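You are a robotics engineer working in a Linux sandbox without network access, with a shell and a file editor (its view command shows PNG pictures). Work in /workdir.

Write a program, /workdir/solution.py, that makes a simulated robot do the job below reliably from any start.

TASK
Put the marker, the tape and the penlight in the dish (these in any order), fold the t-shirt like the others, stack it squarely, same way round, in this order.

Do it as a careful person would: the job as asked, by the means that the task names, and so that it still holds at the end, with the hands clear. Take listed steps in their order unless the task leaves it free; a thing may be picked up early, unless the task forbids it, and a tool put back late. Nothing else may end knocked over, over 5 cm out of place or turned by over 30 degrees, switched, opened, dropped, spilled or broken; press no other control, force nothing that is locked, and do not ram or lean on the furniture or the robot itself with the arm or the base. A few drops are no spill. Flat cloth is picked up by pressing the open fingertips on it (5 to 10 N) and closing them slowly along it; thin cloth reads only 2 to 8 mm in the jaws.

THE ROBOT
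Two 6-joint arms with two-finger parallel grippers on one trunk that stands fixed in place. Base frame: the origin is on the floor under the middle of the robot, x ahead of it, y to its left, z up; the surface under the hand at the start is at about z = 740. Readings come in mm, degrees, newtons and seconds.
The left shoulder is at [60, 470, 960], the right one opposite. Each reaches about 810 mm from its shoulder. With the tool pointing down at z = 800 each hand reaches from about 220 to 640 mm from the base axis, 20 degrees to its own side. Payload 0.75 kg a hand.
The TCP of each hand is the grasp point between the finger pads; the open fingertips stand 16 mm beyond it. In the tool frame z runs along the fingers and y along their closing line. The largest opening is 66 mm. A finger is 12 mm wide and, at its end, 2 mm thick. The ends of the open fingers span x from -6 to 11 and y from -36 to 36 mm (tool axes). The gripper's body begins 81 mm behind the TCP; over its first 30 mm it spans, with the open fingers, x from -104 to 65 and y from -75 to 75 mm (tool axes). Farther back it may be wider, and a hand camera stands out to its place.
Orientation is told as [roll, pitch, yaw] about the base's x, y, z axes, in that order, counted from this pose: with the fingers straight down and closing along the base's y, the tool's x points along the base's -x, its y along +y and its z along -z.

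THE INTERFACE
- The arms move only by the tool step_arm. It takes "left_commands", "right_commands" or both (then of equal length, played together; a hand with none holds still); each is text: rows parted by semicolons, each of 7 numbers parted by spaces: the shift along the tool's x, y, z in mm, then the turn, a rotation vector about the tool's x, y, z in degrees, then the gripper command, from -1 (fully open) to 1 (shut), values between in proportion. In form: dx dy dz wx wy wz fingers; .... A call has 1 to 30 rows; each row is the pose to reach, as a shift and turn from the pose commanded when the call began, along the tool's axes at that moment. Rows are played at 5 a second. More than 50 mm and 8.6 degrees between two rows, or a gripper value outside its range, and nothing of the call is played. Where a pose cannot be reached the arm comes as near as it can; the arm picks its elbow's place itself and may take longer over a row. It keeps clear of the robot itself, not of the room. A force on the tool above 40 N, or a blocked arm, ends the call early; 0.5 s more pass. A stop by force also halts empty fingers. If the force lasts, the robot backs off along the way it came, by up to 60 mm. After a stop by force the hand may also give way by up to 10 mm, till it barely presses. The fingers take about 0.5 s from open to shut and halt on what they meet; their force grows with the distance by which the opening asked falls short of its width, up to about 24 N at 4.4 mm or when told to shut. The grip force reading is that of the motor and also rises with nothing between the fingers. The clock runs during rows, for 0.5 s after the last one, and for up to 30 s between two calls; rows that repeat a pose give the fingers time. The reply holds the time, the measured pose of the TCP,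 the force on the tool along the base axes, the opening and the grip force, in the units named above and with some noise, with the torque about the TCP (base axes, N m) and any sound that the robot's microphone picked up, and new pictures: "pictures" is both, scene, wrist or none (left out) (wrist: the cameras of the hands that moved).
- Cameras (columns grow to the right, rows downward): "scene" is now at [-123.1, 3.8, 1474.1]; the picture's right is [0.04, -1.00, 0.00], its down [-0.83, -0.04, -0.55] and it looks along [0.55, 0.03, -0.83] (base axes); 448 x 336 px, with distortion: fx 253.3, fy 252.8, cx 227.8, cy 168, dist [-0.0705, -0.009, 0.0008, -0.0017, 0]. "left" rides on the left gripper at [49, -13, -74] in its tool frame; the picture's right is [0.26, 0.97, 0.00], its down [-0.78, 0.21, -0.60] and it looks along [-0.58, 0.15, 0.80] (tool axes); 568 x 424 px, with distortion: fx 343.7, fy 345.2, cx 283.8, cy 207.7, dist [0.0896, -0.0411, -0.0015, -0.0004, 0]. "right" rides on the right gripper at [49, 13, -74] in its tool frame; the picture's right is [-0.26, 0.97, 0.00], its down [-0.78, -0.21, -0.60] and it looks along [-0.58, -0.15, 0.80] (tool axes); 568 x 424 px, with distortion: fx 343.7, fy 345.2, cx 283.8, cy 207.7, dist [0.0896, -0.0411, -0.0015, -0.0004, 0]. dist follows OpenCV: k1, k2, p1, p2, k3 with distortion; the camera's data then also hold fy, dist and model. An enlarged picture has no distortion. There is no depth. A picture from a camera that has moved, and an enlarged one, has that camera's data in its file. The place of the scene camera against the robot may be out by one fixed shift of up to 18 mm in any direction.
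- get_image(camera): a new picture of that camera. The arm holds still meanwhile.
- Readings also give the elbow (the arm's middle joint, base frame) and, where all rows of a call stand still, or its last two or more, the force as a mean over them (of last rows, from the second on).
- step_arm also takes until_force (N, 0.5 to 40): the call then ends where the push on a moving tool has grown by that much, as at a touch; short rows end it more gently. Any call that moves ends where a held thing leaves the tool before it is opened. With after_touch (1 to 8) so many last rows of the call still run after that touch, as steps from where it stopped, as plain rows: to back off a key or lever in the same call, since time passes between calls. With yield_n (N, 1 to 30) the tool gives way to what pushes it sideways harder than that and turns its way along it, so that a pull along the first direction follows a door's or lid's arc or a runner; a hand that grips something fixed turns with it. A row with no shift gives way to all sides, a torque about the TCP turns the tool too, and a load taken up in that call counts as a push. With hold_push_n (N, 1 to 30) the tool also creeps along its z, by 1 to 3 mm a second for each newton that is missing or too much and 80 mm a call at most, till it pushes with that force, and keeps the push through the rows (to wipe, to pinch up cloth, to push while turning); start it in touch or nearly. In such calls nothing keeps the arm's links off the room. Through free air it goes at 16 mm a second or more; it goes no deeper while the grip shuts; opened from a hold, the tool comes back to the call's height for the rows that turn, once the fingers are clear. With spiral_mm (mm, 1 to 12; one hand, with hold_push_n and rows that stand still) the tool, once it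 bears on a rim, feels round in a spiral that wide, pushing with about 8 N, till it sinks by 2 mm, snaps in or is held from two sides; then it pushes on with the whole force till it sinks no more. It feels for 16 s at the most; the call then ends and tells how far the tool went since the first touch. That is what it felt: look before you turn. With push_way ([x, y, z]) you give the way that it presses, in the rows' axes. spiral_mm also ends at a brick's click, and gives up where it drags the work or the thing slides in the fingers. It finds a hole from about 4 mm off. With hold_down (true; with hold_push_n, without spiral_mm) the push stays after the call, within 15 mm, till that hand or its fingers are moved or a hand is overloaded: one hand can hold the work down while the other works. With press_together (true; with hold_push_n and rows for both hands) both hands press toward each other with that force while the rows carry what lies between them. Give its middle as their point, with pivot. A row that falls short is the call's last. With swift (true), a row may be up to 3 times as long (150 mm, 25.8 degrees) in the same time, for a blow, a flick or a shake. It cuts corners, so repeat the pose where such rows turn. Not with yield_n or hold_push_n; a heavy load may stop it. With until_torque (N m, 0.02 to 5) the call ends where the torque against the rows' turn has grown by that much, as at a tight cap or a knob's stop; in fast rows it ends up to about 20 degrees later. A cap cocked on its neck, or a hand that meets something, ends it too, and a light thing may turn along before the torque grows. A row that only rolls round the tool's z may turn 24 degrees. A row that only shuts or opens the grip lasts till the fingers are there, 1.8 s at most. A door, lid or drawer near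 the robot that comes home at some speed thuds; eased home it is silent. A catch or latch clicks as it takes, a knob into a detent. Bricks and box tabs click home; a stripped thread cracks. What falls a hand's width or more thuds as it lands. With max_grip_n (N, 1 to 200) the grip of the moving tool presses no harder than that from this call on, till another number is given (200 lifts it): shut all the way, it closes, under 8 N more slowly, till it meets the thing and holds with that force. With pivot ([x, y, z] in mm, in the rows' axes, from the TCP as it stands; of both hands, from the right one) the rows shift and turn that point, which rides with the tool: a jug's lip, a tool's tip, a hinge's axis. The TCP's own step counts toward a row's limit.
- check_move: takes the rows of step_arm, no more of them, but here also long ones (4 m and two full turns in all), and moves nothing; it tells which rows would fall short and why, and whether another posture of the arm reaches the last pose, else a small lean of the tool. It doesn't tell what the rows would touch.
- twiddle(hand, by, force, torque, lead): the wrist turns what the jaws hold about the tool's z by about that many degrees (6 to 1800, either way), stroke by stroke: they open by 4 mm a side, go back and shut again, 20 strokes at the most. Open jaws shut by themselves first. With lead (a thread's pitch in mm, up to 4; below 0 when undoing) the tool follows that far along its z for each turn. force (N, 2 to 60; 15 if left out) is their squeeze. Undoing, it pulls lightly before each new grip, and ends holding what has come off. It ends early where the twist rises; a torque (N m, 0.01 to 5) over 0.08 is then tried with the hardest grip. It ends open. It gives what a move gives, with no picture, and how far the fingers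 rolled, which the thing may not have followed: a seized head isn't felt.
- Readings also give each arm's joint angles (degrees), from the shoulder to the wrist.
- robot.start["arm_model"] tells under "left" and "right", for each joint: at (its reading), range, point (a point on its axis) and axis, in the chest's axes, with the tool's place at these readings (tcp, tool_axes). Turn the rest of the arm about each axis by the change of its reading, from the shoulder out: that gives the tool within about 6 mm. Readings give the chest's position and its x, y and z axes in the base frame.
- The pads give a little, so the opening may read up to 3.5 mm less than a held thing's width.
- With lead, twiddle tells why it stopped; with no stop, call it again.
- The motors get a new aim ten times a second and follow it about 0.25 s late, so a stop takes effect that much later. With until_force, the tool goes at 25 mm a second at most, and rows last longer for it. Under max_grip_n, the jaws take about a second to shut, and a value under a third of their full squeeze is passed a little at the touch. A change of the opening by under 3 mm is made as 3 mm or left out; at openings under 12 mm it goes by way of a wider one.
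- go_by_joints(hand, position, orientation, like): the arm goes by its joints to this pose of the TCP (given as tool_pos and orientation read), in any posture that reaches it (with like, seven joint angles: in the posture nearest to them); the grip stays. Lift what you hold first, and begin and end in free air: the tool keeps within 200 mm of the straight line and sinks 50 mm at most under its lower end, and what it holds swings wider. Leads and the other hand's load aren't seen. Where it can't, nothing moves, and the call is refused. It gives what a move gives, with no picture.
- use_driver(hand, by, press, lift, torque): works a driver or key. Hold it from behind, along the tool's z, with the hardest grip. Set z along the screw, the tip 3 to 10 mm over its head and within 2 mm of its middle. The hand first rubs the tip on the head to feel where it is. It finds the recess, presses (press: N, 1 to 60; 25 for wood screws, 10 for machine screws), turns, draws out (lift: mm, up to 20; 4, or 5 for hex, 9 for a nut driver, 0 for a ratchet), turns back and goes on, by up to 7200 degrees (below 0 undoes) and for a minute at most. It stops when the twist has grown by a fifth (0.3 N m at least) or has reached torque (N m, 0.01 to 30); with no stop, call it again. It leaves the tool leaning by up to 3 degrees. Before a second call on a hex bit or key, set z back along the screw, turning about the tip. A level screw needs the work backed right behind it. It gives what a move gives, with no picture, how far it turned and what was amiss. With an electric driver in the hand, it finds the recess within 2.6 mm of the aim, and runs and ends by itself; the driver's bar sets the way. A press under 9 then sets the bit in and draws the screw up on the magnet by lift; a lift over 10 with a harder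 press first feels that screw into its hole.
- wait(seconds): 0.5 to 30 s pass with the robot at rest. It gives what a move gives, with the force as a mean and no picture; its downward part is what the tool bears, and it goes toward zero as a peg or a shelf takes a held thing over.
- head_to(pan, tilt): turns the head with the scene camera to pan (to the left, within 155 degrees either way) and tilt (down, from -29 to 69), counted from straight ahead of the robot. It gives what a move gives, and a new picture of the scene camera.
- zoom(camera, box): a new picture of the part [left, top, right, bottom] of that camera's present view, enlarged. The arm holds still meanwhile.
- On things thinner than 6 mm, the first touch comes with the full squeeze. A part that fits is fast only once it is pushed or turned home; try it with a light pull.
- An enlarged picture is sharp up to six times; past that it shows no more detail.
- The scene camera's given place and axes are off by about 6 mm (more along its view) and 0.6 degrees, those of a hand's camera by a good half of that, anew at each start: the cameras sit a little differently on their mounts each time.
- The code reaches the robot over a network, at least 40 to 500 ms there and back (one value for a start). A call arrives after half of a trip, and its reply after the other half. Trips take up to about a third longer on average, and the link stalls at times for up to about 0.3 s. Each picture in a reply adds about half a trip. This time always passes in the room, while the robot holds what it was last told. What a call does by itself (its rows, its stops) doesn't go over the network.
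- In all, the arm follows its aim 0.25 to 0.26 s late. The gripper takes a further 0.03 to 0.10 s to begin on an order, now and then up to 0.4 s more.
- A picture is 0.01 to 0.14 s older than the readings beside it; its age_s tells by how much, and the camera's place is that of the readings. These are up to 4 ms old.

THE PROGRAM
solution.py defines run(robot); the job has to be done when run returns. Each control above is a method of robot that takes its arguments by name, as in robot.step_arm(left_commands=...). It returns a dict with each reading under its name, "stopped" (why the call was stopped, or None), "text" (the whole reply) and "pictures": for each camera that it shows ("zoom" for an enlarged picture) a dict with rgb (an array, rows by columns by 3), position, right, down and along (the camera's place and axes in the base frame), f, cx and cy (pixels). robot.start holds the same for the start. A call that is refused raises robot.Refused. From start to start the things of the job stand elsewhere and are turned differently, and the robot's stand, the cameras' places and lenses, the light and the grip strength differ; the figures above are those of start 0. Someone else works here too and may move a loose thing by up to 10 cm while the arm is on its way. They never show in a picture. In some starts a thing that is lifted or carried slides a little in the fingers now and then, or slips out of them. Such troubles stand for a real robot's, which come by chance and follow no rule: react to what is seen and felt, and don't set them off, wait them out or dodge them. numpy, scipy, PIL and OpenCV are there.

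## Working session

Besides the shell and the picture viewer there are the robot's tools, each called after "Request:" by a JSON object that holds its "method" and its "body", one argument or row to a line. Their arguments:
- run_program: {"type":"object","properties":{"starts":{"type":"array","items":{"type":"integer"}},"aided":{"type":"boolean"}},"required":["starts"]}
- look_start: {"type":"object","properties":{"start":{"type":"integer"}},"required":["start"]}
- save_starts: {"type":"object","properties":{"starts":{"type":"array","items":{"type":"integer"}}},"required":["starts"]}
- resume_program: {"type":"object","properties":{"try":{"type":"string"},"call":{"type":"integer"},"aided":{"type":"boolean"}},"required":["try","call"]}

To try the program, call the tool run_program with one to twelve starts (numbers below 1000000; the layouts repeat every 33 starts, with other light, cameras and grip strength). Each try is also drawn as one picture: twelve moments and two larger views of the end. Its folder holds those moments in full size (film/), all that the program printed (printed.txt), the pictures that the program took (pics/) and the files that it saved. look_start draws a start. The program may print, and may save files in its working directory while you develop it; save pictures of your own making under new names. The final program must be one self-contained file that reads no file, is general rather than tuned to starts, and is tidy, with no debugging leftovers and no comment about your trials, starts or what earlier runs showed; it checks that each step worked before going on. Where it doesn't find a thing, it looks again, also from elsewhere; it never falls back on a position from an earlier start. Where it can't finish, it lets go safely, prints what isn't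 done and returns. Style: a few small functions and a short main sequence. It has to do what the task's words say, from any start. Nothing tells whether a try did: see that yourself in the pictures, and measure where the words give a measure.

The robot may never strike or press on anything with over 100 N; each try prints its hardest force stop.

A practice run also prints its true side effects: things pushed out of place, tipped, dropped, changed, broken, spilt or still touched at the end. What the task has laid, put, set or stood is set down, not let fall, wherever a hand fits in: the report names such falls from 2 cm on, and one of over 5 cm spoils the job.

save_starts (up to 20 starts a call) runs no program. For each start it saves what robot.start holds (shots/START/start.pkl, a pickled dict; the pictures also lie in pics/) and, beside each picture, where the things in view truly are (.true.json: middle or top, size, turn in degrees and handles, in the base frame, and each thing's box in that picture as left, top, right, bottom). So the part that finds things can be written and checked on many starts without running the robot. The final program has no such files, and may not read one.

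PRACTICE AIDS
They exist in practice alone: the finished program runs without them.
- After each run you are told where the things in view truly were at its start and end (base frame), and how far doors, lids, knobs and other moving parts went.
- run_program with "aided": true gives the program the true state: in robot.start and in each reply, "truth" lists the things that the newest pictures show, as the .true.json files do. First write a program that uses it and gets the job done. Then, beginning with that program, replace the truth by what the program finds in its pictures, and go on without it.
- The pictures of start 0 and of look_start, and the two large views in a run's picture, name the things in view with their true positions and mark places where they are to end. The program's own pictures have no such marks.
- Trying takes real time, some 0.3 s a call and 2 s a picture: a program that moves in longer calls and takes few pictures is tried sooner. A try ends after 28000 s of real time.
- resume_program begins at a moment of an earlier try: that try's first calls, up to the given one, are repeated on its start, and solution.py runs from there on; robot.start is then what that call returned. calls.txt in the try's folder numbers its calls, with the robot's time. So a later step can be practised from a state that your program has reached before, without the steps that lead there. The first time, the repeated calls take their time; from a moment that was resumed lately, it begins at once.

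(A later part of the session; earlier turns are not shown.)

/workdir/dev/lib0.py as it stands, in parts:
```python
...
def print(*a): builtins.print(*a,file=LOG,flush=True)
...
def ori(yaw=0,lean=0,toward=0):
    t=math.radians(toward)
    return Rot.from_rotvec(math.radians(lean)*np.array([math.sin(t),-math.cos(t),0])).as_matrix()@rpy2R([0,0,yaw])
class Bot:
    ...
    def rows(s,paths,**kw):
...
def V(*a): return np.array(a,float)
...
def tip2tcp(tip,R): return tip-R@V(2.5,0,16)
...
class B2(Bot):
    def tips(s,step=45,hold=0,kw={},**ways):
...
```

View /workdir/dev/out/b.png

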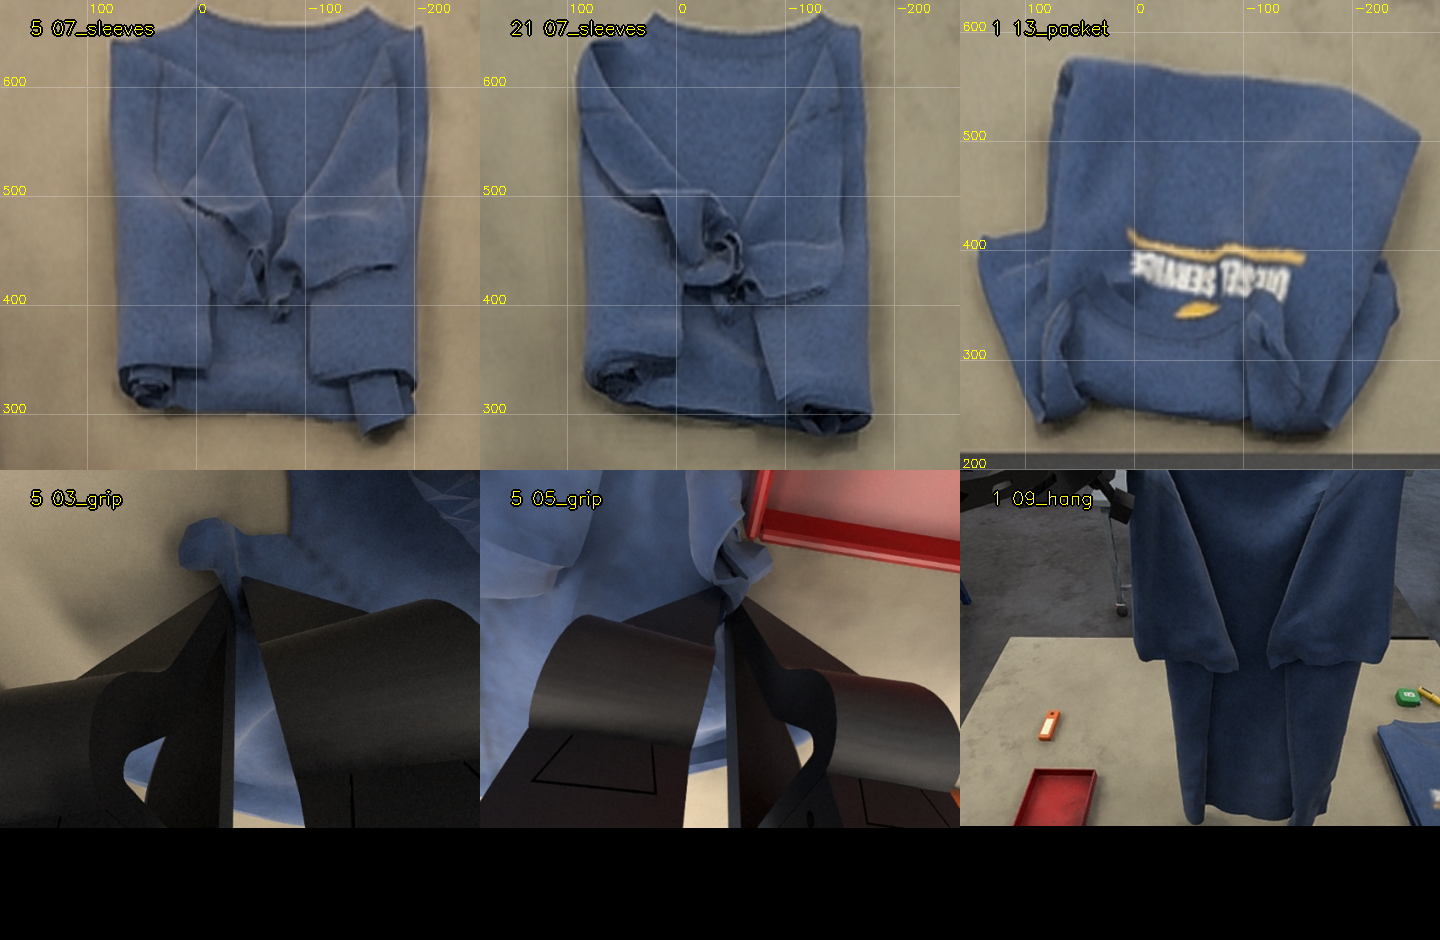

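```bash
cd /workdir; ls; ls dev runs; cat dev/lib0.py; cat dev/e4.py; head -c 600 dev/ids.py
```

```text
__pycache__
dev
pics
runs
shots
solution.py
start0
dev:
e1.py
e2.py
e3.py
e4.py
ids.py
lib0.py
mont.py
out
seq.py
viz.py

runs:
002_start1
004_start4
005_start4
006_start1
006_start10
006_start21
006_start25
007_start1
007_start10
007_start21
007_start25
007_start29
007_start5
007_start8
007_start9
import math, time, pickle, builtins
LOG=open('log.txt','w')
def print(*a): builtins.print(*a,file=LOG,flush=True)
import numpy as np, cv2
from scipy.spatial.transform import Rotation as Rot, Slerp
from PIL import Image
TABLE=740.0
DOWN=np.diag([-1.0,1.0,-1.0])
SH={'left':np.array([60.,470.,960.]),'right':np.array([60.,-470.,960.])}
def rpy2R(o): return Rot.from_euler('xyz',o,degrees=True).as_matrix()@DOWN
def R2rpy(R): return Rot.from_matrix(R@DOWN.T).as_euler('xyz',degrees=True)
def ori(yaw=0,lean=0,toward=0):
    t=math.radians(toward)
    return Rot.from_rotvec(math.radians(lean)*np.array([math.sin(t),-math.cos(t),0])).as_matrix()@rpy2R([0,0,yaw])
class Bot:
    def __init__(s,robot):
        s.r=robot; s.last=robot.start; s.n=0
        s.cmd={h:[s.pos(h),s.rot(h)] for h in SH}; s.g={h:-1.0 for h in SH}
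    def pos(s,h): return np.array(s.last[h+'_tool_pos'],float)
    def rot(s,h): return rpy2R(s.last[h+'_orientation'])
    def show(s,tag,hs=('left','right')):
        l=s.last
        for h in hs:
            print(f"{tag} t={l['t']:.1f} {h[0]} p={l[h+'_tool_pos']} err={np.round(s.pos(h)-s.cmd[h][0],1)} o={l[h+'_orientation']} F={l[h+'_force']} w={l[h+'_width']} g={l[h+'_grasp_force']} stop={l['stopped']}")
    def rows(s,paths,**kw):
        n=len(next(iter(paths.values())))
        for i in range(0,n,30):
            a={}
            for h,P in paths.items():
                p0,R0=s.cmd[h]
                a[h+'_commands']='; '.join(' '.join('%.3f'%v for v in [*(R0.T@(p-p0)),*Rot.from_matrix(R0.T@R).as_rotvec(degrees=True),g]) for p,R,g in P[i:i+30])
            s.last=s.r.step_arm(**a,**kw)
            for h,P in paths.items():
                p,R,g=P[i:i+30][-1]; s.cmd[h]=[np.array(p,float),R]; s.g[h]=g
                if s.last['stopped']: s.cmd[h]=[s.pos(h),s.rot(h)]
            if s.last['stopped']: break
        return s.last
    def go(s,step=40,hold=0,kw={},**ways):
        ways={h:(w if isinstance(w,list) else [w]) for h,w in ways.items()}
        cur={h:(s.cmd[h][0],s.cmd[h][1],s.g[h]) for h in ways}; out={h:[] for h in ways}
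        for k in range(len(next(iter(ways.values())))):
            nx={}
            n=1
            for h in ways:
                w=list(ways[h][k])+[None]*2
                nx[h]=tuple(cur[h][i] if w[i] is None else (np.array(w[i],float) if i<2 else w[i]) for i in range(3))
                n=max(n,math.ceil(np.linalg.norm(nx[h][0]-cur[h][0])/step),math.ceil(np.degrees(Rot.from_matrix(cur[h][1].T@nx[h][1]).magnitude())/8.3))
            for h in ways:
                rv=Rot.from_matrix(cur[h][1].T@nx[h][1]).as_rotvec()
                for j in range(1,n+1):
                    f=j/n
                    out[h].append((cur[h][0]+f*(nx[h][0]-cur[h][0]),cur[h][1]@Rot.from_rotvec(f*rv).as_matrix(),cur[h][2]+f*(nx[h][2]-cur[h][2])))
            cur=nx
        for h in ways: out[h]+= [out[h][-1]]*hold
        return s.rows(out,**kw)
    def save(s,name,pic):
        pickle.dump(pic,open(name+'.pkl','wb'))
    def snap(s,name,cam='scene',box=None):
        p=(s.r.get_image(camera=cam)['pictures'][cam] if box is None else s.r.zoom(camera=cam,box=box)['pictures']['zoom'])
        s.save(name,p); return p
def V(*a): return np.array(a,float)
def P3(xy,z): return np.array([xy[0],xy[1],z],float)
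def uv(deg): return V(math.cos(math.radians(deg)),math.sin(math.radians(deg)))
def azim(h,p): return math.degrees(math.atan2(p[1]-SH[h][1],p[0]-SH[h][0]))
def span(h,p,R): return np.linalg.norm(p-200*R[:,2]-SH[h])
def reach(h,p,R,lim=585):
    t=math.radians(azim(h,p)); ax=V(math.sin(t),-math.cos(t),0)
    for a in range(0,95):
        Q=Rot.from_rotvec(math.radians(a)*ax).as_matrix()@R
        if span(h,p,Q)<=lim: break
    return Q
def level(h,p,yaw,lim=585):
    """closing line level; leans about it as needed"""
    sg=1 if math.cos(math.radians(yaw-azim(h,p)))>0 else -1
    for a in range(0,46):
        Q=ori(yaw,sg*a,yaw)
        if span(h,p,Q)<=lim: break
    return Q
def gw(w): return 1-2*w/66.
def tip2tcp(tip,R): return tip-R@V(2.5,0,16)
def low(R,w):  # how far the lowest fingertip corner is under the tip centre
    return 8.5*abs(R[2,0])+(w/2+2)*abs(R[2,1])
def truth(b,name):
    for t in b.last.get('truth',[]):
        if t['name']==name and 'centre' in t: return t
class B2(Bot):
    def tips(s,step=45,hold=0,kw={},**ways):
        ways={h:(w if isinstance(w,list) else [w]) for h,w in ways.items()}
        o={}
        for h,W in ways.items():
            o[h]=[]; R=s.cmd[h][1]
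            for w in W:
                w=list(w)+[None]*2
                R=R if w[1] is None else w[1]
                o[h].append((tip2tcp(V(*w[0]),R),R,w[2]))
        return s.go(step=step,hold=hold,kw=kw,**o)
    def tip(s,h): return s.pos(h)+s.rot(h)@V(2.5,0,16)
    def ctip(s,h): return s.cmd[h][0]+s.cmd[h][1]@V(2.5,0,16)
    def pinch(s,G,z=742,press=8,nrow=5,over=830):
        """G: hand -> (xy, R, width, slide xy while shutting)"""
        s.tips(**{h:[(P3(g[0],over),g[1],gw(g[2])),(P3(g[0],z+22),)] for h,g in G.items()})
        fix={h:np.clip(g[0]-s.tip(h)[:2],-8,8) for h,g in G.items()}
        s.tips(step=12,hold=1,**{h:(P3(g[0]+fix[h],z-7+low(g[1],g[2])),) for h,g in G.items()}); s.show('down',G)
        P={}
        for h,g in G.items():
            d=s.pos(h)[2]-s.cmd[h][0][2]; p,R=s.cmd[h]; dz=np.clip(d-press,-8,8)
            P[h]=[(p+V(*(g[3]*k/nrow),dz),R,s.g[h]+(1-s.g[h])*k/nrow) for k in range(1,nrow+1)]; P[h]+=P[h][-1:]*2
        s.rows(P); s.show('shut',G)
    def look(s,name,box=[100,75,370,277]):
        r=s.r.zoom(camera='scene',box=box); s.last=r if 'left_tool_pos' in r else s.last
        s.pic=r['pictures']['zoom']; s.save('%02d_%s'%(s.n,name),s.pic); s.n+=1
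        t=[t for t in r.get('truth',[]) if t['name']=='work t-shirt']
        if t: s.shirt=t[0]; print(name,'t=%.1f'%s.last['t'],'real=%d'%(time.time()-s.T),{k:t[0].get(k) for k in ('own_corners','neck','top_z','lies_open')})
    def wrist(s,name,h):
        s.save('%02d_%s'%(s.n,name),s.r.get_image(camera=h)['pictures'][h]); s.n+=1
    def park(s):
        w={}
        for h,sg in (('left',1),('right',-1)):
            p=s.ctip(h); q=P3(p,max(p[2],880))
            w[h]=[(q,reach(h,q,s.cmd[h][1])),(V(330,sg*520,960),ori(0))]
        s.tips(step=49,**w)
    def shift_item(s,h,t,to):
        c=V(*t['centre']); yaw=(t['yaw']-azim(h,c)+90)%180-90+azim(h,c); R=level(h,c,yaw)
        s.tips(**{h:[(P3(c,830),R,-1),(P3(c,765),),]}); e=c[:2]-s.tip(h)[:2]
        s.tips(step=12,**{h:[(P3(c[:2]+e,742),),(P3(c[:2]+e,742.2),None,1)]},hold=1); s.show('item',[h])
        s.tips(**{h:[(P3(c,830),),(P3(to,830),),(P3(to,760),),(P3(to,743),),(P3(to,743),None,-1),(P3(to,830),)]})
def start_id(robot):
    p=robot.start['left_tool_pos']; return IDS.get(tuple(p))

def project(p,P):
    d=np.asarray(P,float)-p['position']; z=d@p['along']
    return np.stack([p['cx']+p['f']*(d@p['right'])/z,p['cy']+p['f']*(d@p['down'])/z],-1)
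def cloth_pts(p,z,seed,yr=(-440,420)):
    X,Y=np.meshgrid(np.arange(150,900,2.),np.arange(yr[0],yr[1],2.),indexing='ij')
    q=project(p,np.stack([X,Y,X*0+z],-1)).astype(np.float32)
    im=cv2.remap(p['rgb'],q[...,0],q[...,1],cv2.INTER_LINEAR).astype(float)
    m=((im[...,2]-im[...,0])/(im[...,2]+im[...,0]+10)>0.13).astype(np.uint8)
    m=cv2.morphologyEx(m,cv2.MORPH_OPEN,np.ones((3,3),np.uint8))
    n,l,st,c=cv2.connectedComponentsWithStats(m); k=1+np.argmax(st[1:,4])
    return np.stack([X[l==k],Y[l==k]],-1)
SG={'left':1,'right':-1}
def run(robot):
    b=B2(robot); b.T=time.time(); sid=start_id(robot)
    flow,s1,opt={10:('S',0,'corner'),25:('S',0,'top'),1:('S',0,'side'),8:('S',0,'corner2'),21:('Z',1,'flaps'),29:('Z',0,'flaps'),9:('Z',0,'none'),5:('Z',1,'flaps2')}[sid]
    b.last=robot.head_to(pan=0,tilt=50)
    b.park(); b.look('init')
    mk,tp=truth(b,'marker'),truth(b,'tape')
    b.shift_item('right',tp,V(650,-580)); b.shift_item('right',mk,V(660,-690))
    gl,gr,s=[(V(260,140),V(328,-247),110),(V(320,140),V(385,-247),195)][s1]
    b.pinch({'left':(gl,ori(0),40,V(0,0)),'right':(gr,ori(0),40,V(0,0))},nrow=1)
    yc=-62; hw=193; O=665 if flow=='S' else 705; H=300
    xh=O-(730-s-.74*H)
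    def way(pts): return {h:[(V(x,yc+SG[h]*hw,z),) for x,z in pts] for h in SH}
    b.tips(**way([(300,830),(xh,740+H)]),step=45); b.show('up'); b.look('up')
    if flow=='S': b.tips(**way([(250,930),(255,840),(262,775)]))
    else: b.tips(**way([(260,960),(240,740+s+5),(240+s*.8,790),(240+s,772)]))
    b.go(left=(None,None,gw(40)),right=(None,None,gw(40)))
    b.park(); b.look('flat')
    oc=np.array(b.shirt['own_corners'])[:,:2]; N=V(*b.shirt['neck'][:2])
    v=oc[2]-oc[3]; v/=np.linalg.norm(v); u=V(v[1],-v[0]); O=N+20*u; ang=math.degrees(math.atan2(u[1],u[0]))
    pts=cloth_pts(b.pic,743,N); off=N+20*u-V(pts[:,0].max(),0); top=pts[pts[:,0]>pts[:,0].max()-45]
    off[1]=N[1]-(top[:,1].min()+top[:,1].max())/2; print('off',off,'O',O,ang)
    def S(d,w): return O-d*u+w*v
    def flap(G,W,hgt,zend=14):
        '''G: hand -> (d, w edge, w fold)'''
        b.pinch({h:(S(d,SG[h]*(we+9-W/2)),level(h,P3(S(d,SG[h]*(we-30)),758),ang),W,-SG[h]*v*W/2) for h,(d,we,wf) in G.items()},nrow=5)
        for h in G: b.wrist('grip',h)
        ways={}
        for h,(d,we,wf) in G.items():
            r=we+9-W-wf; ways[h]=[]
            for a in (30,60,90,120,150,180):
                q=P3(S(d,SG[h]*(wf+r*math.cos(math.radians(a))+6*a/180)),742+hgt*r*math.sin(math.radians(a))+zend*a/180+5)
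                ways[h].append((q,reach(h,q,ori(ang))))
        b.tips(step=35,**ways); b.show('laid',G); b.look('laid')
        b.go(**{h:(None,None,gw(35)) for h in G})
        b.tips(**{h:[(b.ctip(h)+V(*(-SG[h]*v*10),70),)] for h in G})
    def away(h):
        q=V(380,SG[h]*400,900); b.tips(step=49,**{h:(q,ori(0))})
    hg=0.6 if opt=='flaps2' else 0.85
    for h in ('right','left'):
        flap({h:(225,316,140)},44,hg); away(h)
    b.look('sleeves')
    if opt=='corner2':
        for h in ('right','left'):
            flap({h:(345,246,130)},40,hg); away(h)
        b.look('waist')
    if flow=='S':
        G={}
        for h in SH:
            sg=SG[h]
            if opt=='top': q,yaw=S(52,sg*112),ang-sg*70
            elif opt=='side': q,yaw=S(70,sg*128),ang-sg*10
            else: q,yaw=S(58,sg*122),ang-sg*40
            G[h]=(q,level(h,P3(q,758),yaw),55,V(0,0))
        b.pinch(G,nrow=1); b.look('shoulders')
        yc=O[1]-0; hw=124
        def way(pts):
            o={}
            for h in SH:
                o[h]=[]
                for x,z in pts:
                    q=V(x,yc+SG[h]*hw,z); o[h].append((q,reach(h,q,G[h][1],575)))
            return o
        b.tips(**way([(O[0]-70,830),(520,1000),(430,1200),(330,1400)])); b.show('hang'); b.look('hang',[74,0,374,225]); b.look('hang2',[0,0,448,336])
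        b.tips(**way([(430,1330),(560,1180),(610,1080)])); b.show('fwd'); b.look('fwd')
        b.tips(**way([(560,1030),(430,900),(330,810),(290,775)]),step=40); b.show('back'); b.look('back')
    else:
        oc=np.array(b.shirt['own_corners'])[:,:2]; dh={'right':(O-oc[0])@u,'left':(O-oc[1])@u}; print(dh)
        if opt!='none':
            for h in ('right','left'):
                flap({h:(min(dh[h]-40,O[0]-262),243,130)},40,hg); away(h)
            b.look('hemflaps')
        oc=np.array(b.shirt['own_corners'])[:,:2]; dh={'right':(O-oc[0])@u,'left':(O-oc[1])@u}; print(dh)
        hw=105 if opt!='none' else 130
        G={}
        for h in SH:
            q=S(min(dh[h]-25,O[0]-262),SG[h]*hw); G[h]=(q,ori(ang-SG[h]*(25 if opt!='none' else 0)),55,V(0,0))
        b.pinch(G,nrow=1); b.look('hem')
        def way(pts):
            o={}
            for h in SH:
                o[h]=[]
                for d,z in pts:
                    q=P3(S(d,SG[h]*hw),z); o[h].append((q,reach(h,q,G[h][1])))
            return o
        b.tips(**way([(450,830),(480,1000),(440,1120)])); b.show('hang'); b.look('hang')
        b.tips(**way([(330,1060),(200,920),(110,820),(65,775)]),step=40); b.show('over'); b.look('over')
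    b.go(left=(None,None,gw(40)),right=(None,None,gw(40)))
    b.park(); b.look('packet')
    pts=cloth_pts(b.pic,750,N)+off
    a=(pts-O)@u; w=(pts-O)@v; wc=np.median(w); mid=abs(w-wc)<30
    sgn=1 if flow=='S' else -1
    ae=(a[mid].max() if flow=='S' else a[mid].min())
    q=S(-(ae-sgn*20),wc); print('fold edge',q,ae,wc)
    yaw=ang+90
    b.pinch({'right':(q,level('right',P3(q,758),yaw),66,-sgn*u*30)},nrow=5); b.wrist('edge','right')
    q=q-sgn*u*30; ways=[]
    for dd,z in ((10,800),(110,950),(260,1130),(290,1170)):
        p=P3(q-sgn*u*dd*(1 if flow=='Z' else .7),z); ways.append((p,reach('right',p,ori(yaw))))
    b.tips(right=ways); b.show('hung',['right']); b.look('hung',[74,0,374,225])
    b.last=robot.head_to(pan=-35,tilt=45)
    p0=ways[-1][0]; p1=V(600,-586,1170); ways=[]
    for f in (.25,.5,.75,1):
        p=p0+f*(p1-p0); ways.append((p,reach('right',p,ori(yaw+f*(-90-yaw)))))
    b.tips(right=ways,hold=2); b.look('turned',[120,0,400,210])
    ways=[(p,reach('right',p,ori(-90))) for p in (V(600,-586,1110),V(470,-586,980),V(330,-586,860),V(240,-586,795))]
    b.tips(right=ways,step=35); b.show('laid',['right']); b.look('laid',[150,70,370,235])
    b.go(right=(None,None,gw(40)))
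    b.tips(right=[(V(235,-586,900),),(V(330,-200,1000),ori(0))]); b.look('end',[170,90,350,225]); print(b.shirt)
IDS={(335.2, 109.0, 1046.3): 0, (338.8, 97.3, 982.9): 1, (339.7, 701.4, 1061.3): 2, (339.2, 94.1, 1006.1): 3, (339.7, 95.6, 984.2): 4, (386.6, 154.9, 953.5): 5, (342.3, 83.7, 1021.2): 6, (319.0, 151.1, 1013.1): 7, (328.2, 129.4, 1037.6): 8, (277.4, 79.5, 1067.4): 9, (265.2, 116.2, 1076.8): 10, (262.9, 121.8, 1078.2): 11, (396.3, 237.5, 1016.4): 12, (363.7, 204.8, 1018.3): 13, (353.3, 222.1, 1013.9): 14, (281.3, 66.1, 1047.2): 15, (383.7, 162.9, 976.8): 16, (324.0, 140.9, 1051.9): 17, (368.6, 196.1, 1000.0): 18, (322.5, 144.4, 1011.0): 19, (282.8, 57.7, 1079.1): 20, (377.1, 179.1, 994.1): 21, (
```

```bash
cd /workdir; cat dev/viz.py dev/seq.py; ls shots/0 shots/0/pics; cat shots/0/pics/*scene*.true.json | head -c 3000
```

```text
import pickle,json,sys,glob,numpy as np,cv2
from PIL import Image
def loadpic(f):
    if f.endswith('.pkl'): return pickle.load(open(f,'rb'))
    d=json.load(open(f[:-4]+'.json')); d={k:(np.array(v) if isinstance(v,list) else v) for k,v in d.items()}
    d['rgb']=np.array(Image.open(f).convert('RGB')); return d
def project(p,P):
    d=np.asarray(P,float)-p['position']; z=d@p['along']; z=np.where(z>1,z,np.nan)
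    x=d@p['right']/z; y=d@p['down']/z
    if 'dist' in p:
        k1,k2,p1,p2,k3=p['dist']; r=x*x+y*y; r=np.where(r<2,r,np.nan); f=1+k1*r+k2*r*r+k3*r**3
        x,y=x*f+2*p1*x*y+p2*(r+2*x*x),y*f+p1*(r+2*y*y)+2*p2*x*y
    return np.stack([p['cx']+p['f']*x,p['cy']+p.get('fy',p['f'])*y],-1)
def ortho(pics,z=742,xr=(100,1050),yr=(-850,750),res=1.25,grid=True):
    xs=np.arange(xr[1],xr[0],-res); ys=np.arange(yr[1],yr[0],-res)
    X,Y=np.meshgrid(xs,ys,indexing='ij'); out=np.zeros(X.shape+(3,),np.uint8)
    for p in pics:
        uv=np.nan_to_num(project(p,np.stack([X,Y,X*0+z],-1)),nan=-9).astype(np.float32)-0.0
        h,w=p['rgb'].shape[:2]; ok=(uv[...,0]>=0)&(uv[...,0]<w-1)&(uv[...,1]>=0)&(uv[...,1]<h-1)
        out[ok]=cv2.remap(p['rgb'],uv[...,0],uv[...,1],cv2.INTER_CUBIC)[ok]
    if grid:
        g=out.copy()
        for x in range(int(np.ceil(xr[0]/100))*100,xr[1],100):
            r=int((xr[1]-x)/res); cv2.line(g,(0,r),(g.shape[1],r),(255,255,255),1); cv2.putText(out,str(x),(2,r-2),0,.4,(255,255,0),1); cv2.putText(g,str(x),(2,r-2),0,.4,(255,255,0),1)
        for y in range(int(np.ceil(yr[0]/100))*100,yr[1],100):
            c=int((yr[1]-y)/res); cv2.line(g,(c,0),(c,g.shape[0]),(255,255,255),1); cv2.putText(out,str(y),(c+2,12),0,.4,(255,255,0),1); cv2.putText(g,str(y),(c+2,12),0,.4,(255,255,0),1)
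        out=cv2.addWeighted(out,.75,g,.25,0)
    return out
def sheet(ims,cols,fn,w=None):
    if w: ims=[cv2.resize(i,(w,int(i.shape[0]*w/i.shape[1])),interpolation=cv2.INTER_AREA if w<i.shape[1] else cv2.INTER_CUBIC) for i in ims]
    H=max(i.shape[0] for i in ims); W=max(i.shape[1] for i in ims); rows=-(-len(ims)//cols)
    o=np.zeros((H*rows,W*cols,3),np.uint8)
    for k,i in enumerate(ims): o[k//cols*H:k//cols*H+i.shape[0],k%cols*W:k%cols*W+i.shape[1]]=i
    Image.fromarray(o).save(fn)
def label(im,t):
    im=im.copy(); cv2.putText(im,t,(30,34),0,.6,(0,0,0),4); cv2.putText(im,t,(30,34),0,.6,(255,255,0),1); return im
from viz import *
import os
def tile(f,w,xr=(150,780),yr=(-450,350),z=745):
    p=loadpic(f); n=os.path.basename(f)[:-4]; s=f.split('/')[-2].split('start')[-1]
    raw=any(k in n for k in ('grip','edge','hang','hung','turned','fwd','up','raw'))
    if 'end' in n or 'pile' in n: im=ortho([p],z=795,xr=(100,730),yr=(-900,-100),res=800/w)
    elif raw or p['right'][0]<-0.3: im=cv2.resize(p['rgb'],(w,int(w*p['rgb'].shape[0]/p['rgb'].shape[1])),interpolation=cv2.INTER_AREA if w<p['rgb'].shape[1] else cv2.INTER_CUBIC)
    else: im=ortho([p],z=z,xr=xr,yr=yr,res=(yr[1]-yr[0])/w)
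    return label(im[:,:w],s+' '+n)
if __name__=='__main__':
    run,starts,names=sys.argv[1],sys.argv[2].split(','),sys.argv[3].split(','); cols=int(sys.argv[4]) if len(sys.argv)>4 else 4
    ims=[]
    for s in starts:
        for n in names:
            for f in sorted(glob.glob(f'../runs/{run}_*{s}/[0-9]*_{n}.pkl')):
                if f.split('/')[-2].endswith('start'+s) or s=='': ims.append(tile(f,1440//cols))
    sheet(ims,cols,'out/b.png')
shots/0:
pics
start.pkl

shots/0/pics:
000_left.json
000_left.png
000_left.true.json
000_right.json
000_right.png
000_right.true.json
000_scene.json
000_scene.png
000_scene.true.json
{"time_s": 0.0, "things": [{"name": "marker", "centre": [273.0, -326.0, 751.0], "size": [127.0, 20.0, 22.0], "yaw": -13.0, "tilt": 0, "foot_top_z": [740.0, 762.0], "box": [332, 173, 339, 206]}, {"name": "dish", "top": [314.0, 303.0, 744.0], "size": [132.0, 162.0], "yaw": -106.0}, {"name": "tape", "centre": [431.0, -345.0, 753.0], "size": [57.0, 52.0, 26.0], "yaw": -73.0, "tilt": 0, "foot_top_z": [740.0, 766.0], "box": [321, 143, 343, 160]}, {"name": "penlight", "centre": [623.0, 333.0, 749.0], "size": [96.0, 30.0, 19.0], "yaw": 114.0, "tilt": 0, "foot_top_z": [740.0, 759.0], "box": [141, 104, 166, 117]}, {"name": "work t-shirt", "centre": [490.0, -58.0, 750.0], "corners": [[560.0, 289.0, 745.0], [181.0, 175.0, 750.0], [252.0, -292.0, 742.0], [679.0, -398.0, 744.0]], "top_z": 784.0, "own_corners": [[252.0, -292.0, 742.0], [181.0, 175.0, 750.0], [569.0, 280.0, 747.0], [679.0, -398.0, 744.0]], "lies_open": 0.73, "neck": [723.0, -59.0, 742.0], "box": [160, 94, 337, 202]}, {"name": "dish", "centre": [314.0, 303.0, 755.0], "size": [140.0, 170.0, 30.0], "yaw": -106.0, "tilt": 0, "foot_top_z": [740.0, 770.0], "box": [112, 147, 173, 200]}]}
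```

View /workdir/start0/pics/000_scene.png

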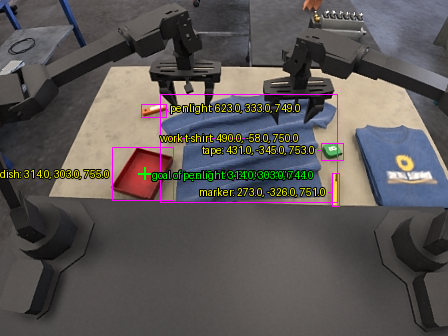

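```bash
cd /workdir/dev; ls ../runs/007_start5 ../runs/007_start21; python3 seq.py 007 5,21 init,flat,sleeves,packet 4; cat ../runs/007_start21/log.txt | head -40; cat ../shots/0/pics/000_scene.json
```

```text
../runs/007_start21:
00_init.pkl
01_up.pkl
02_flat.pkl
03_grip.pkl
04_laid.pkl
05_grip.pkl
06_laid.pkl
07_sleeves.pkl
08_grip.pkl
09_laid.pkl
10_grip.pkl
11_laid.pkl
12_hemflaps.pkl
13_hem.pkl
14_hang.pkl
15_over.pkl
16_packet.pkl
17_edge.pkl
18_hung.pkl
19_turned.pkl
20_laid.pkl
21_end.pkl
calls.txt
film
film.png
log.txt
pics
printed.txt
solution.py

../runs/007_start5:
00_init.pkl
01_up.pkl
02_flat.pkl
03_grip.pkl
04_laid.pkl
05_grip.pkl
06_laid.pkl
07_sleeves.pkl
08_grip.pkl
09_laid.pkl
10_grip.pkl
11_laid.pkl
12_hemflaps.pkl
13_hem.pkl
14_hang.pkl
15_over.pkl
16_packet.pkl
17_edge.pkl
18_hung.pkl
19_turned.pkl
20_laid.pkl
21_end.pkl
calls.txt
film
film.png
log.txt
pics
printed.txt
solution.py
init t=3.7 real=8 {'own_corners': [[252.0, -292.0, 742.0], [181.0, 175.0, 750.0], [569.0, 280.0, 747.0], [679.0, -398.0, 744.0]], 'neck': [723.0, -59.0, 742.0], 'top_z': 784.0, 'lies_open': 0.73}
item t=9.7 r p=[426.5, -333.5, 761.8] err=[4.  4.  3.6] o=[-0.3, -0.8, 85.1] F=[1.0, -0.6, 4.3] w=51.3 g=33.3 stop=None
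item t=19.6 r p=[314.3, -362.3, 761.8] err=[4.2 6.2 3.6] o=[0.5, -0.5, 13.3] F=[-1.7, -0.2, 6.3] w=16.3 g=33.4 stop=None
down t=28.3 l p=[325.2, 137.2, 761.4] err=[ 5.4 -4.6 10.4] o=[-0.9, -0.9, 0.1] F=[0.8, 0.8, 8.9] w=38.8 g=0.0 stop=None
down t=28.3 r p=[363.2, -218.8, 761.0] err=[-32.3  36.2  10. ] o=[0.9, -0.7, -0.1] F=[-4.0, -1.4, 12.6] w=39.9 g=0.1 stop=None
shut t=30.1 l p=[324.9, 137.2, 760.9] err=[ 5.1 -4.6  7.5] o=[-0.8, -1.0, 0.0] F=[-1.0, 1.4, 6.9] w=3.8 g=32.6 stop=None
shut t=30.1 r p=[364.1, -221.6, 760.3] err=[-31.4  33.4   7.3] o=[0.6, -0.5, 0.0] F=[-3.9, -3.6, 6.0] w=3.0 g=9.3 stop=None
up t=32.6 l p=[393.7, 132.5, 1057.3] err=[-0.8  1.5  1.3] o=[-0.1, -0.2, -0.1] F=[-8.1, 6.1, -5.9] w=3.8 g=32.9 stop=None
up t=32.6 r p=[357.5, -224.4, 1057.1] err=[-37.   30.6   1.1] o=[0.1, 0.3, 0.1] F=[-6.0, -4.3, -3.9] w=3.0 g=8.5 stop=None
up t=32.6 real=290 {'own_corners': [[292.0, -222.0, 923.0], [325.0, 148.0, 930.0], [551.0, 286.0, 746.0], [557.0, -396.0, 746.0]], 'neck': [692.0, -56.0, 742.0], 'top_z': 1052.0, 'lies_open': 0.55}
flat t=39.8 real=477 {'own_corners': [[267.0, -219.0, 768.0], [306.0, 172.0, 777.0], [510.0, 298.0, 746.0], [513.0, -395.0, 745.0]], 'neck': [636.0, -52.0, 742.0], 'top_z': 793.0, 'lies_open': 0.57}
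off [-8.0001874  7.       ] O [655.9998126  -51.91342072] 0.24803212815650258
down t=43.8 r p=[408.5, -328.2, 758.4] err=[-34.3  35.7   7.4] o=[0.7, -0.1, 0.4] F=[-8.1, -2.5, 15.0] w=42.9 g=0.0 stop=None
shut t=45.8 r p=[413.9, -311.9, 757.5] err=[-28.8  30.    7.1] o=[0.7, -0.6, -0.3] F=[-5.4, -4.3, 9.8] w=3.4 g=32.9 stop=None
laid t=49.7 r p=[399.9, -29.4, 779.0] err=[-33.6  28.5   2. ] o=[-0.5, 0.4, 0.2] F=[-7.7, -11.5, 1.4] w=3.0 g=33.3 stop=None
laid t=49.7 real=679 {'own_corners': [[258.0, -115.0, 772.0], [306.0, 173.0, 777.0], [510.0, 298.0, 746.0], [388.0, -120.0, 790.0]], 'neck': [636.0, -55.0, 742.0], 'top_z': 802.0, 'lies_open': 0.4}
down t=58.6 l p=[433.4, 249.5, 759.1] err=[ 4.6 -2.4  8.1] o=[-0.7, -0.5, 0.4] F=[2.1, 0.2, 9.1] w=42.6 g=0.0 stop=None
shut t=61.1 l p=[434.9, 232.6, 758.8] err=[6.  2.7 7.7] o=[-0.5, -0.5, 1.1] F=[-4.2, 4.9, 9.9] w=3.4 g=8.1 stop=None
laid t=65.0 l p=[434.4, -43.6, 780.8] err=[3.5 0.6 4. ] o=[-13.1, -9.4, 1.5] F=[2.3, -1.0, 1.9] w=3.4 g=8.0 stop=None
laid t=65.0 real=1013 {'own_corners': [[256.0, -123.0, 771.0], [305.0, 43.0, 768.0], [412.0, -4.0, 792.0], [389.0, -138.0, 786.0]], 'neck': [636.0, -54.0, 742.0], 'top_z': 810.0, 'lies_open': 0.27}
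sleeves t=70.1 real=1095 {'own_corners': [[256.0, -123.0, 771.0], [304.0, 44.0, 767.0], [416.0, 6.0, 794.0], [389.0, -138.0, 786.0]], 'neck': [636.0, -54.0, 742.0], 'top_z': 809.0, 'lies_open': 0.27}
{'right': np.float64(400.30379582453395), 'left': np.float64(351.58130863594045)}
down t=73.6 r p=[277.6, -257.2, 756.0] err=[-29.6  36.3   5. ] o=[0.7, -0.7, 0.5] F=[0.6, 2.5, 6.3] w=38.4 g=0.0 stop=None
shut t=75.0 r p=[279.2, -267.6, 755.1] err=[0. 0. 0.] o=[-1.1, 0.5, -0.3] F=[0.1, -0.9, 6.8] w=9.1 g=2.0 stop=stopped in row 5 (right hand): the force on the tool passed its limit at 46 N (the readings are from after the stop); the commanded pose is now the measured one
laid t=78.1 r p=[297.4, -112.2, 778.3] err=[-1.  -4.7  1.3] o=[0.0, -0.2, 0.0] F=[-3.1, -5.7, 3.6] w=0.0 g=25.3 stop=None
laid t=78.1 real=1129 {'own_corners': [[259.0, -118.0, 760.0], [304.0, 44.0, 767.0], [416.0, 6.0, 794.0], [388.0, -131.0, 789.0]], 'neck': [636.0, -54.0, 742.0], 'top_z': 801.0, 'lies_open': 0.27}
down t=86.2 l p=[345.4, 177.0, 757.1] err=[ 1.5 -6.3  6.1] o=[-0.8, -0.3, 0.4] F=[-0.4, 0.0, 8.3] w=40.3 g=0.1 stop=None
shut t=88.3 l p=[344.5, 165.3, 756.5] err=[0.5 2.  7.4] o=[-0.1, 0.3, 0.2] F=[-10.9, 14.5, 20.9] w=0.0 g=25.6 stop=None
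laid t=91.4 l p=[348.1, -1.5, 780.0] err=[ 1.4 -2.2  3. ] o=[0.2, 0.4, 0.6] F=[-6.0, 8.9, 2.8] w=0.0 g=25.6 stop=None
laid t=91.4 real=1217 {'own_corners': [[255.0, -127.0, 766.0], [303.0, 43.0, 767.0], [415.0, 6.0, 794.0], [390.0, -140.0, 786.0]], 'neck': [636.0, -54.0, 742.0], 'top_z': 801.0, 'lies_open': 0.27}
hemflaps t=96.2 real=1278 {'own_corners': [[255.0, -127.0, 766.0], [303.0, 46.0, 768.0], [414.0, 12.0, 795.0], [390.0, -140.0, 786.0]], 'neck': [636.0, -54.0, 742.0], 'top_z': 802.0, 'lies_open': 0.27}
{'right': np.float64(401.3211023095912), 'left': np.float64(352.5726413384005)}
down t=100.7 l p=[333.0, 44.5, 767.2] err=[  5.4 -13.7  16.2] o=[-1.2, -1.6, -24.7] F=[1.4, -2.7, 17.9] w=55.1 g=0.1 stop=None
down t=100.7 r p=[285.0, -153.9, 759.5] err=[4.7 6.2 8.5] o=[0.7, -1.8, 25.3] F=[-0.1, -2.3, 15.8] w=54.7 g=0.1 stop=None
shut t=102.5 l p=[336.6, 51.2, 768.1] err=[ 9.  -7.   9.1] o=[-0.6, -1.0, -24.2] F=[1.9, 0.2, 9.3] w=10.6 g=31.3 stop=None
shut t=102.5 r p=[281.5, -150.2, 759.7] err=[1.2 9.9 8.2] o=[1.0, -1.9, 25.8] F=[-2.0, 0.4, 13.5] w=9.1 g=33.3 stop=None
hem t=102.5 real=1420 {'own_corners': [[267.0, -145.0, 741.0], [312.0, 48.0, 754.0], [410.0, 12.0, 796.0], [382.0, -135.0, 793.0]], 'neck': [633.0, -55.0, 742.0], 'top_z': 803.0, 'lies_open': 0.27}
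hang t=105.5 l p=[219.2, 45.3, 1135.7] err=[ 1.4 -4.8 -0.3] o=[-0.1, 0.1, -24.3] F=[-3.7, 10.5, -5.7] w=10.3 g=31.0 stop=None
hang t=105.5 r p=[213.3, -161.6, 1130.8] err=[-5.4 -3.8 -5.2] o=[-0.1, -0.5, 25.1] F=[-3.9, -6.9, -5.7] w=9.1 g=33.0 stop=None
hang t=105.5 real=1558 {'own_corners': [[189.0, -153.0, 1113.0], [197.0, 42.0, 1121.0], [285.0, -45.0, 957.0], [323.0, -72.0, 985.0]], 'neck': [350.0, -58.0, 830.0], 'top_z': 1154.0, 'lies_open': 0.13}
{"position": [-123.1, 3.8, 1474.1], "right": [0.045, -0.999, 0.0], "down": [-0.8313, -0.0375, -0.5546], "along": [0.554, 0.025, -0.8321], "f": 253.3, "cx": 227.8, "cy": 168.0, "fy": 252.8, "dist": [-0.0705, -0.009, 0.0008, -0.0017, 0], "model": "radial", "age_s": 0.032}
```

View /workdir/dev/out/b.png

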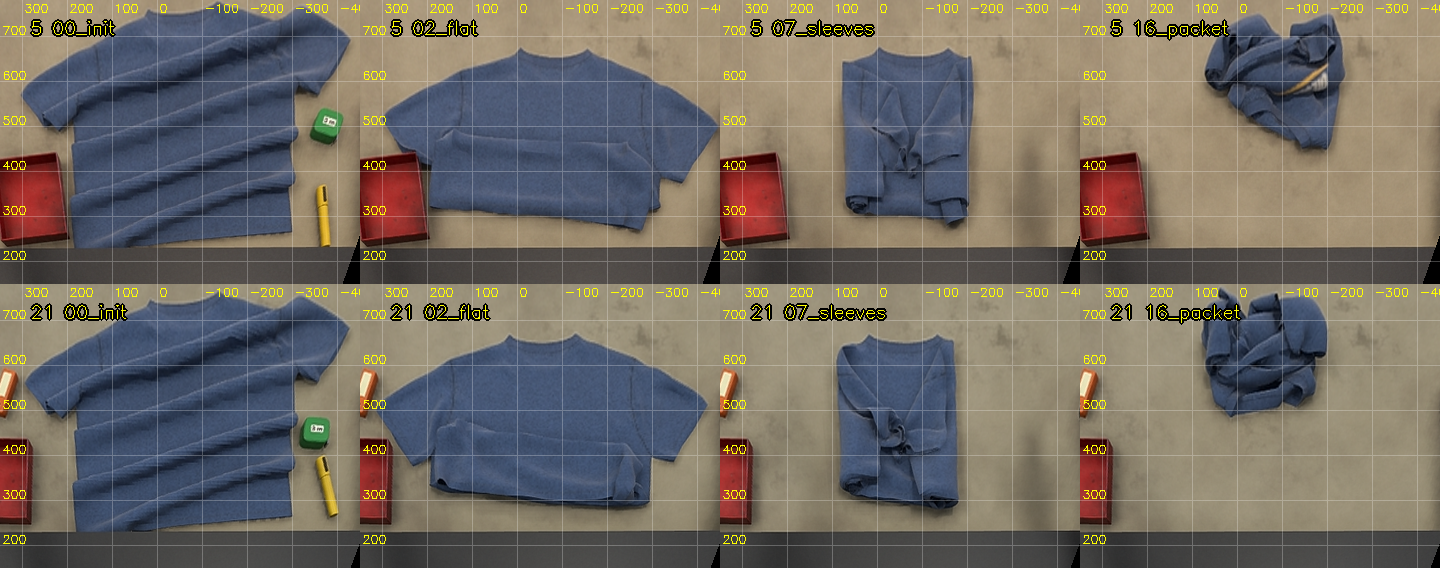

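```bash
cd /workdir; grep -n -i "stop\|left the" runs/007_start21/calls.txt | head; sed -n 1,14p runs/007_start21/calls.txt | cut -c1-250
cat > dev/p1.py <<'EOF'
def run(robot):
    b=B2(robot); b.T=time.time()
    b.last=robot.head_to(pan=0,tilt=50)
    b.tips(left=(V(330,150,900),ori(0)),right=(V(330,-300,900),ori(0)))
    first=[True]
    def ok(h,tip,R):
        p0,R0=b.cmd[h]; rows=[]
        for q in (tip+V(0,0,120),tip):
            p=tip2tcp(q,R); rows.append(' '.join('%.2f'%v for v in [*(R0.T@(p-p0)),*Rot.from_matrix(R0.T@R).as_rotvec(degrees=True),0]))
        r=robot.check_move(**{h+'_commands':'; '.join(rows)})
        return r['text']
    import re
    for h,y in (('left',120),('right',-240)):
        for yaw,lean in ((0,0),(0,-15),(0,-25),(0,-35),(90,0),(-90,0)):
            for x in (185,200,215,230,245):
                print(h,y,yaw,lean,x,ok(h,V(x,y,742),ori(yaw,lean,0))[:170].replace('\n',' '))
    for y in (-400,-470,-586,-710):
        for yaw,lean in ((0,0),(0,-25),(-90,0),(90,0)):
            for x in (200,225,250):
                print('pile',y,yaw,lean,x,ok('right',V(x,y,785),ori(yaw,lean,0))[:170].replace('\n',' '))
EOF
cat dev/lib0.py dev/ids.py dev/p1.py > solution.py
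```

```text
1 1.1 s head_to
2 3.7 s step_arm
3 3.8 s zoom
4 7.2 s step_arm
5 9.7 s step_arm
6 14.1 s step_arm
7 17.3 s step_arm
8 19.6 s step_arm
9 23.1 s step_arm
10 26.9 s step_arm
11 28.3 s step_arm
12 30.1 s step_arm
13 32.6 s step_arm
14 32.8 s zoom
```

Request:
{"method": "run_program", "body": {
  "starts": [0],
  "aided": true
}}

```text
start 0: the program ran to its end; ended at 16 s after 110 calls; force stops 0; side effects: none; picture: runs/008_start0/film.png
truly, at the start (base frame, mm): marker middle [273.0, -326.0, 751.0], turned -13.0 degrees; dish top [314.0, 303.0, 744.0], turned -106.0 degrees; tape middle [431.0, -345.0, 753.0], turned -73.0 degrees; penlight middle [623.0, 333.0, 749.0], turned 114.0 degrees; work t-shirt middle [490.0, -58.0, 750.0], its own corners (two of the hem, then the upper outer ends) [[252.0, -292.0, 742.0], [181.0, 175.0, 750.0], [569.0, 280.0, 747.0], [679.0, -398.0, 744.0]], the middle of its top edge [723.0, -59.0, 742.0], 73% lying open; dish middle [314.0, 303.0, 755.0], turned -106.0 degrees
truly, at the end (base frame, mm): marker middle [273.0, -326.0, 751.0], turned -13.0 degrees; dish top [314.0, 303.0, 744.0], turned -106.0 degrees; tape middle [431.0, -345.0, 753.0], turned -73.0 degrees; penlight middle [623.0, 333.0, 749.0], turned 114.0 degrees; work t-shirt middle [490.0, -58.0, 750.0], its own corners (two of the hem, then the upper outer ends) [[252.0, -292.0, 742.0], [181.0, 175.0, 750.0], [569.0, 280.0, 747.0], [679.0, -398.0, 744.0]], the middle of its top edge [723.0, -59.0, 742.0], 73% lying open; dish middle [314.0, 303.0, 755.0], turned -106.0 degrees; folded t-shirt middle [382.0, -586.0, 769.0], turned -89.0 degrees; folded t-shirt middle [400.0, -593.0, 749.0], turned -91.0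 degrees
```

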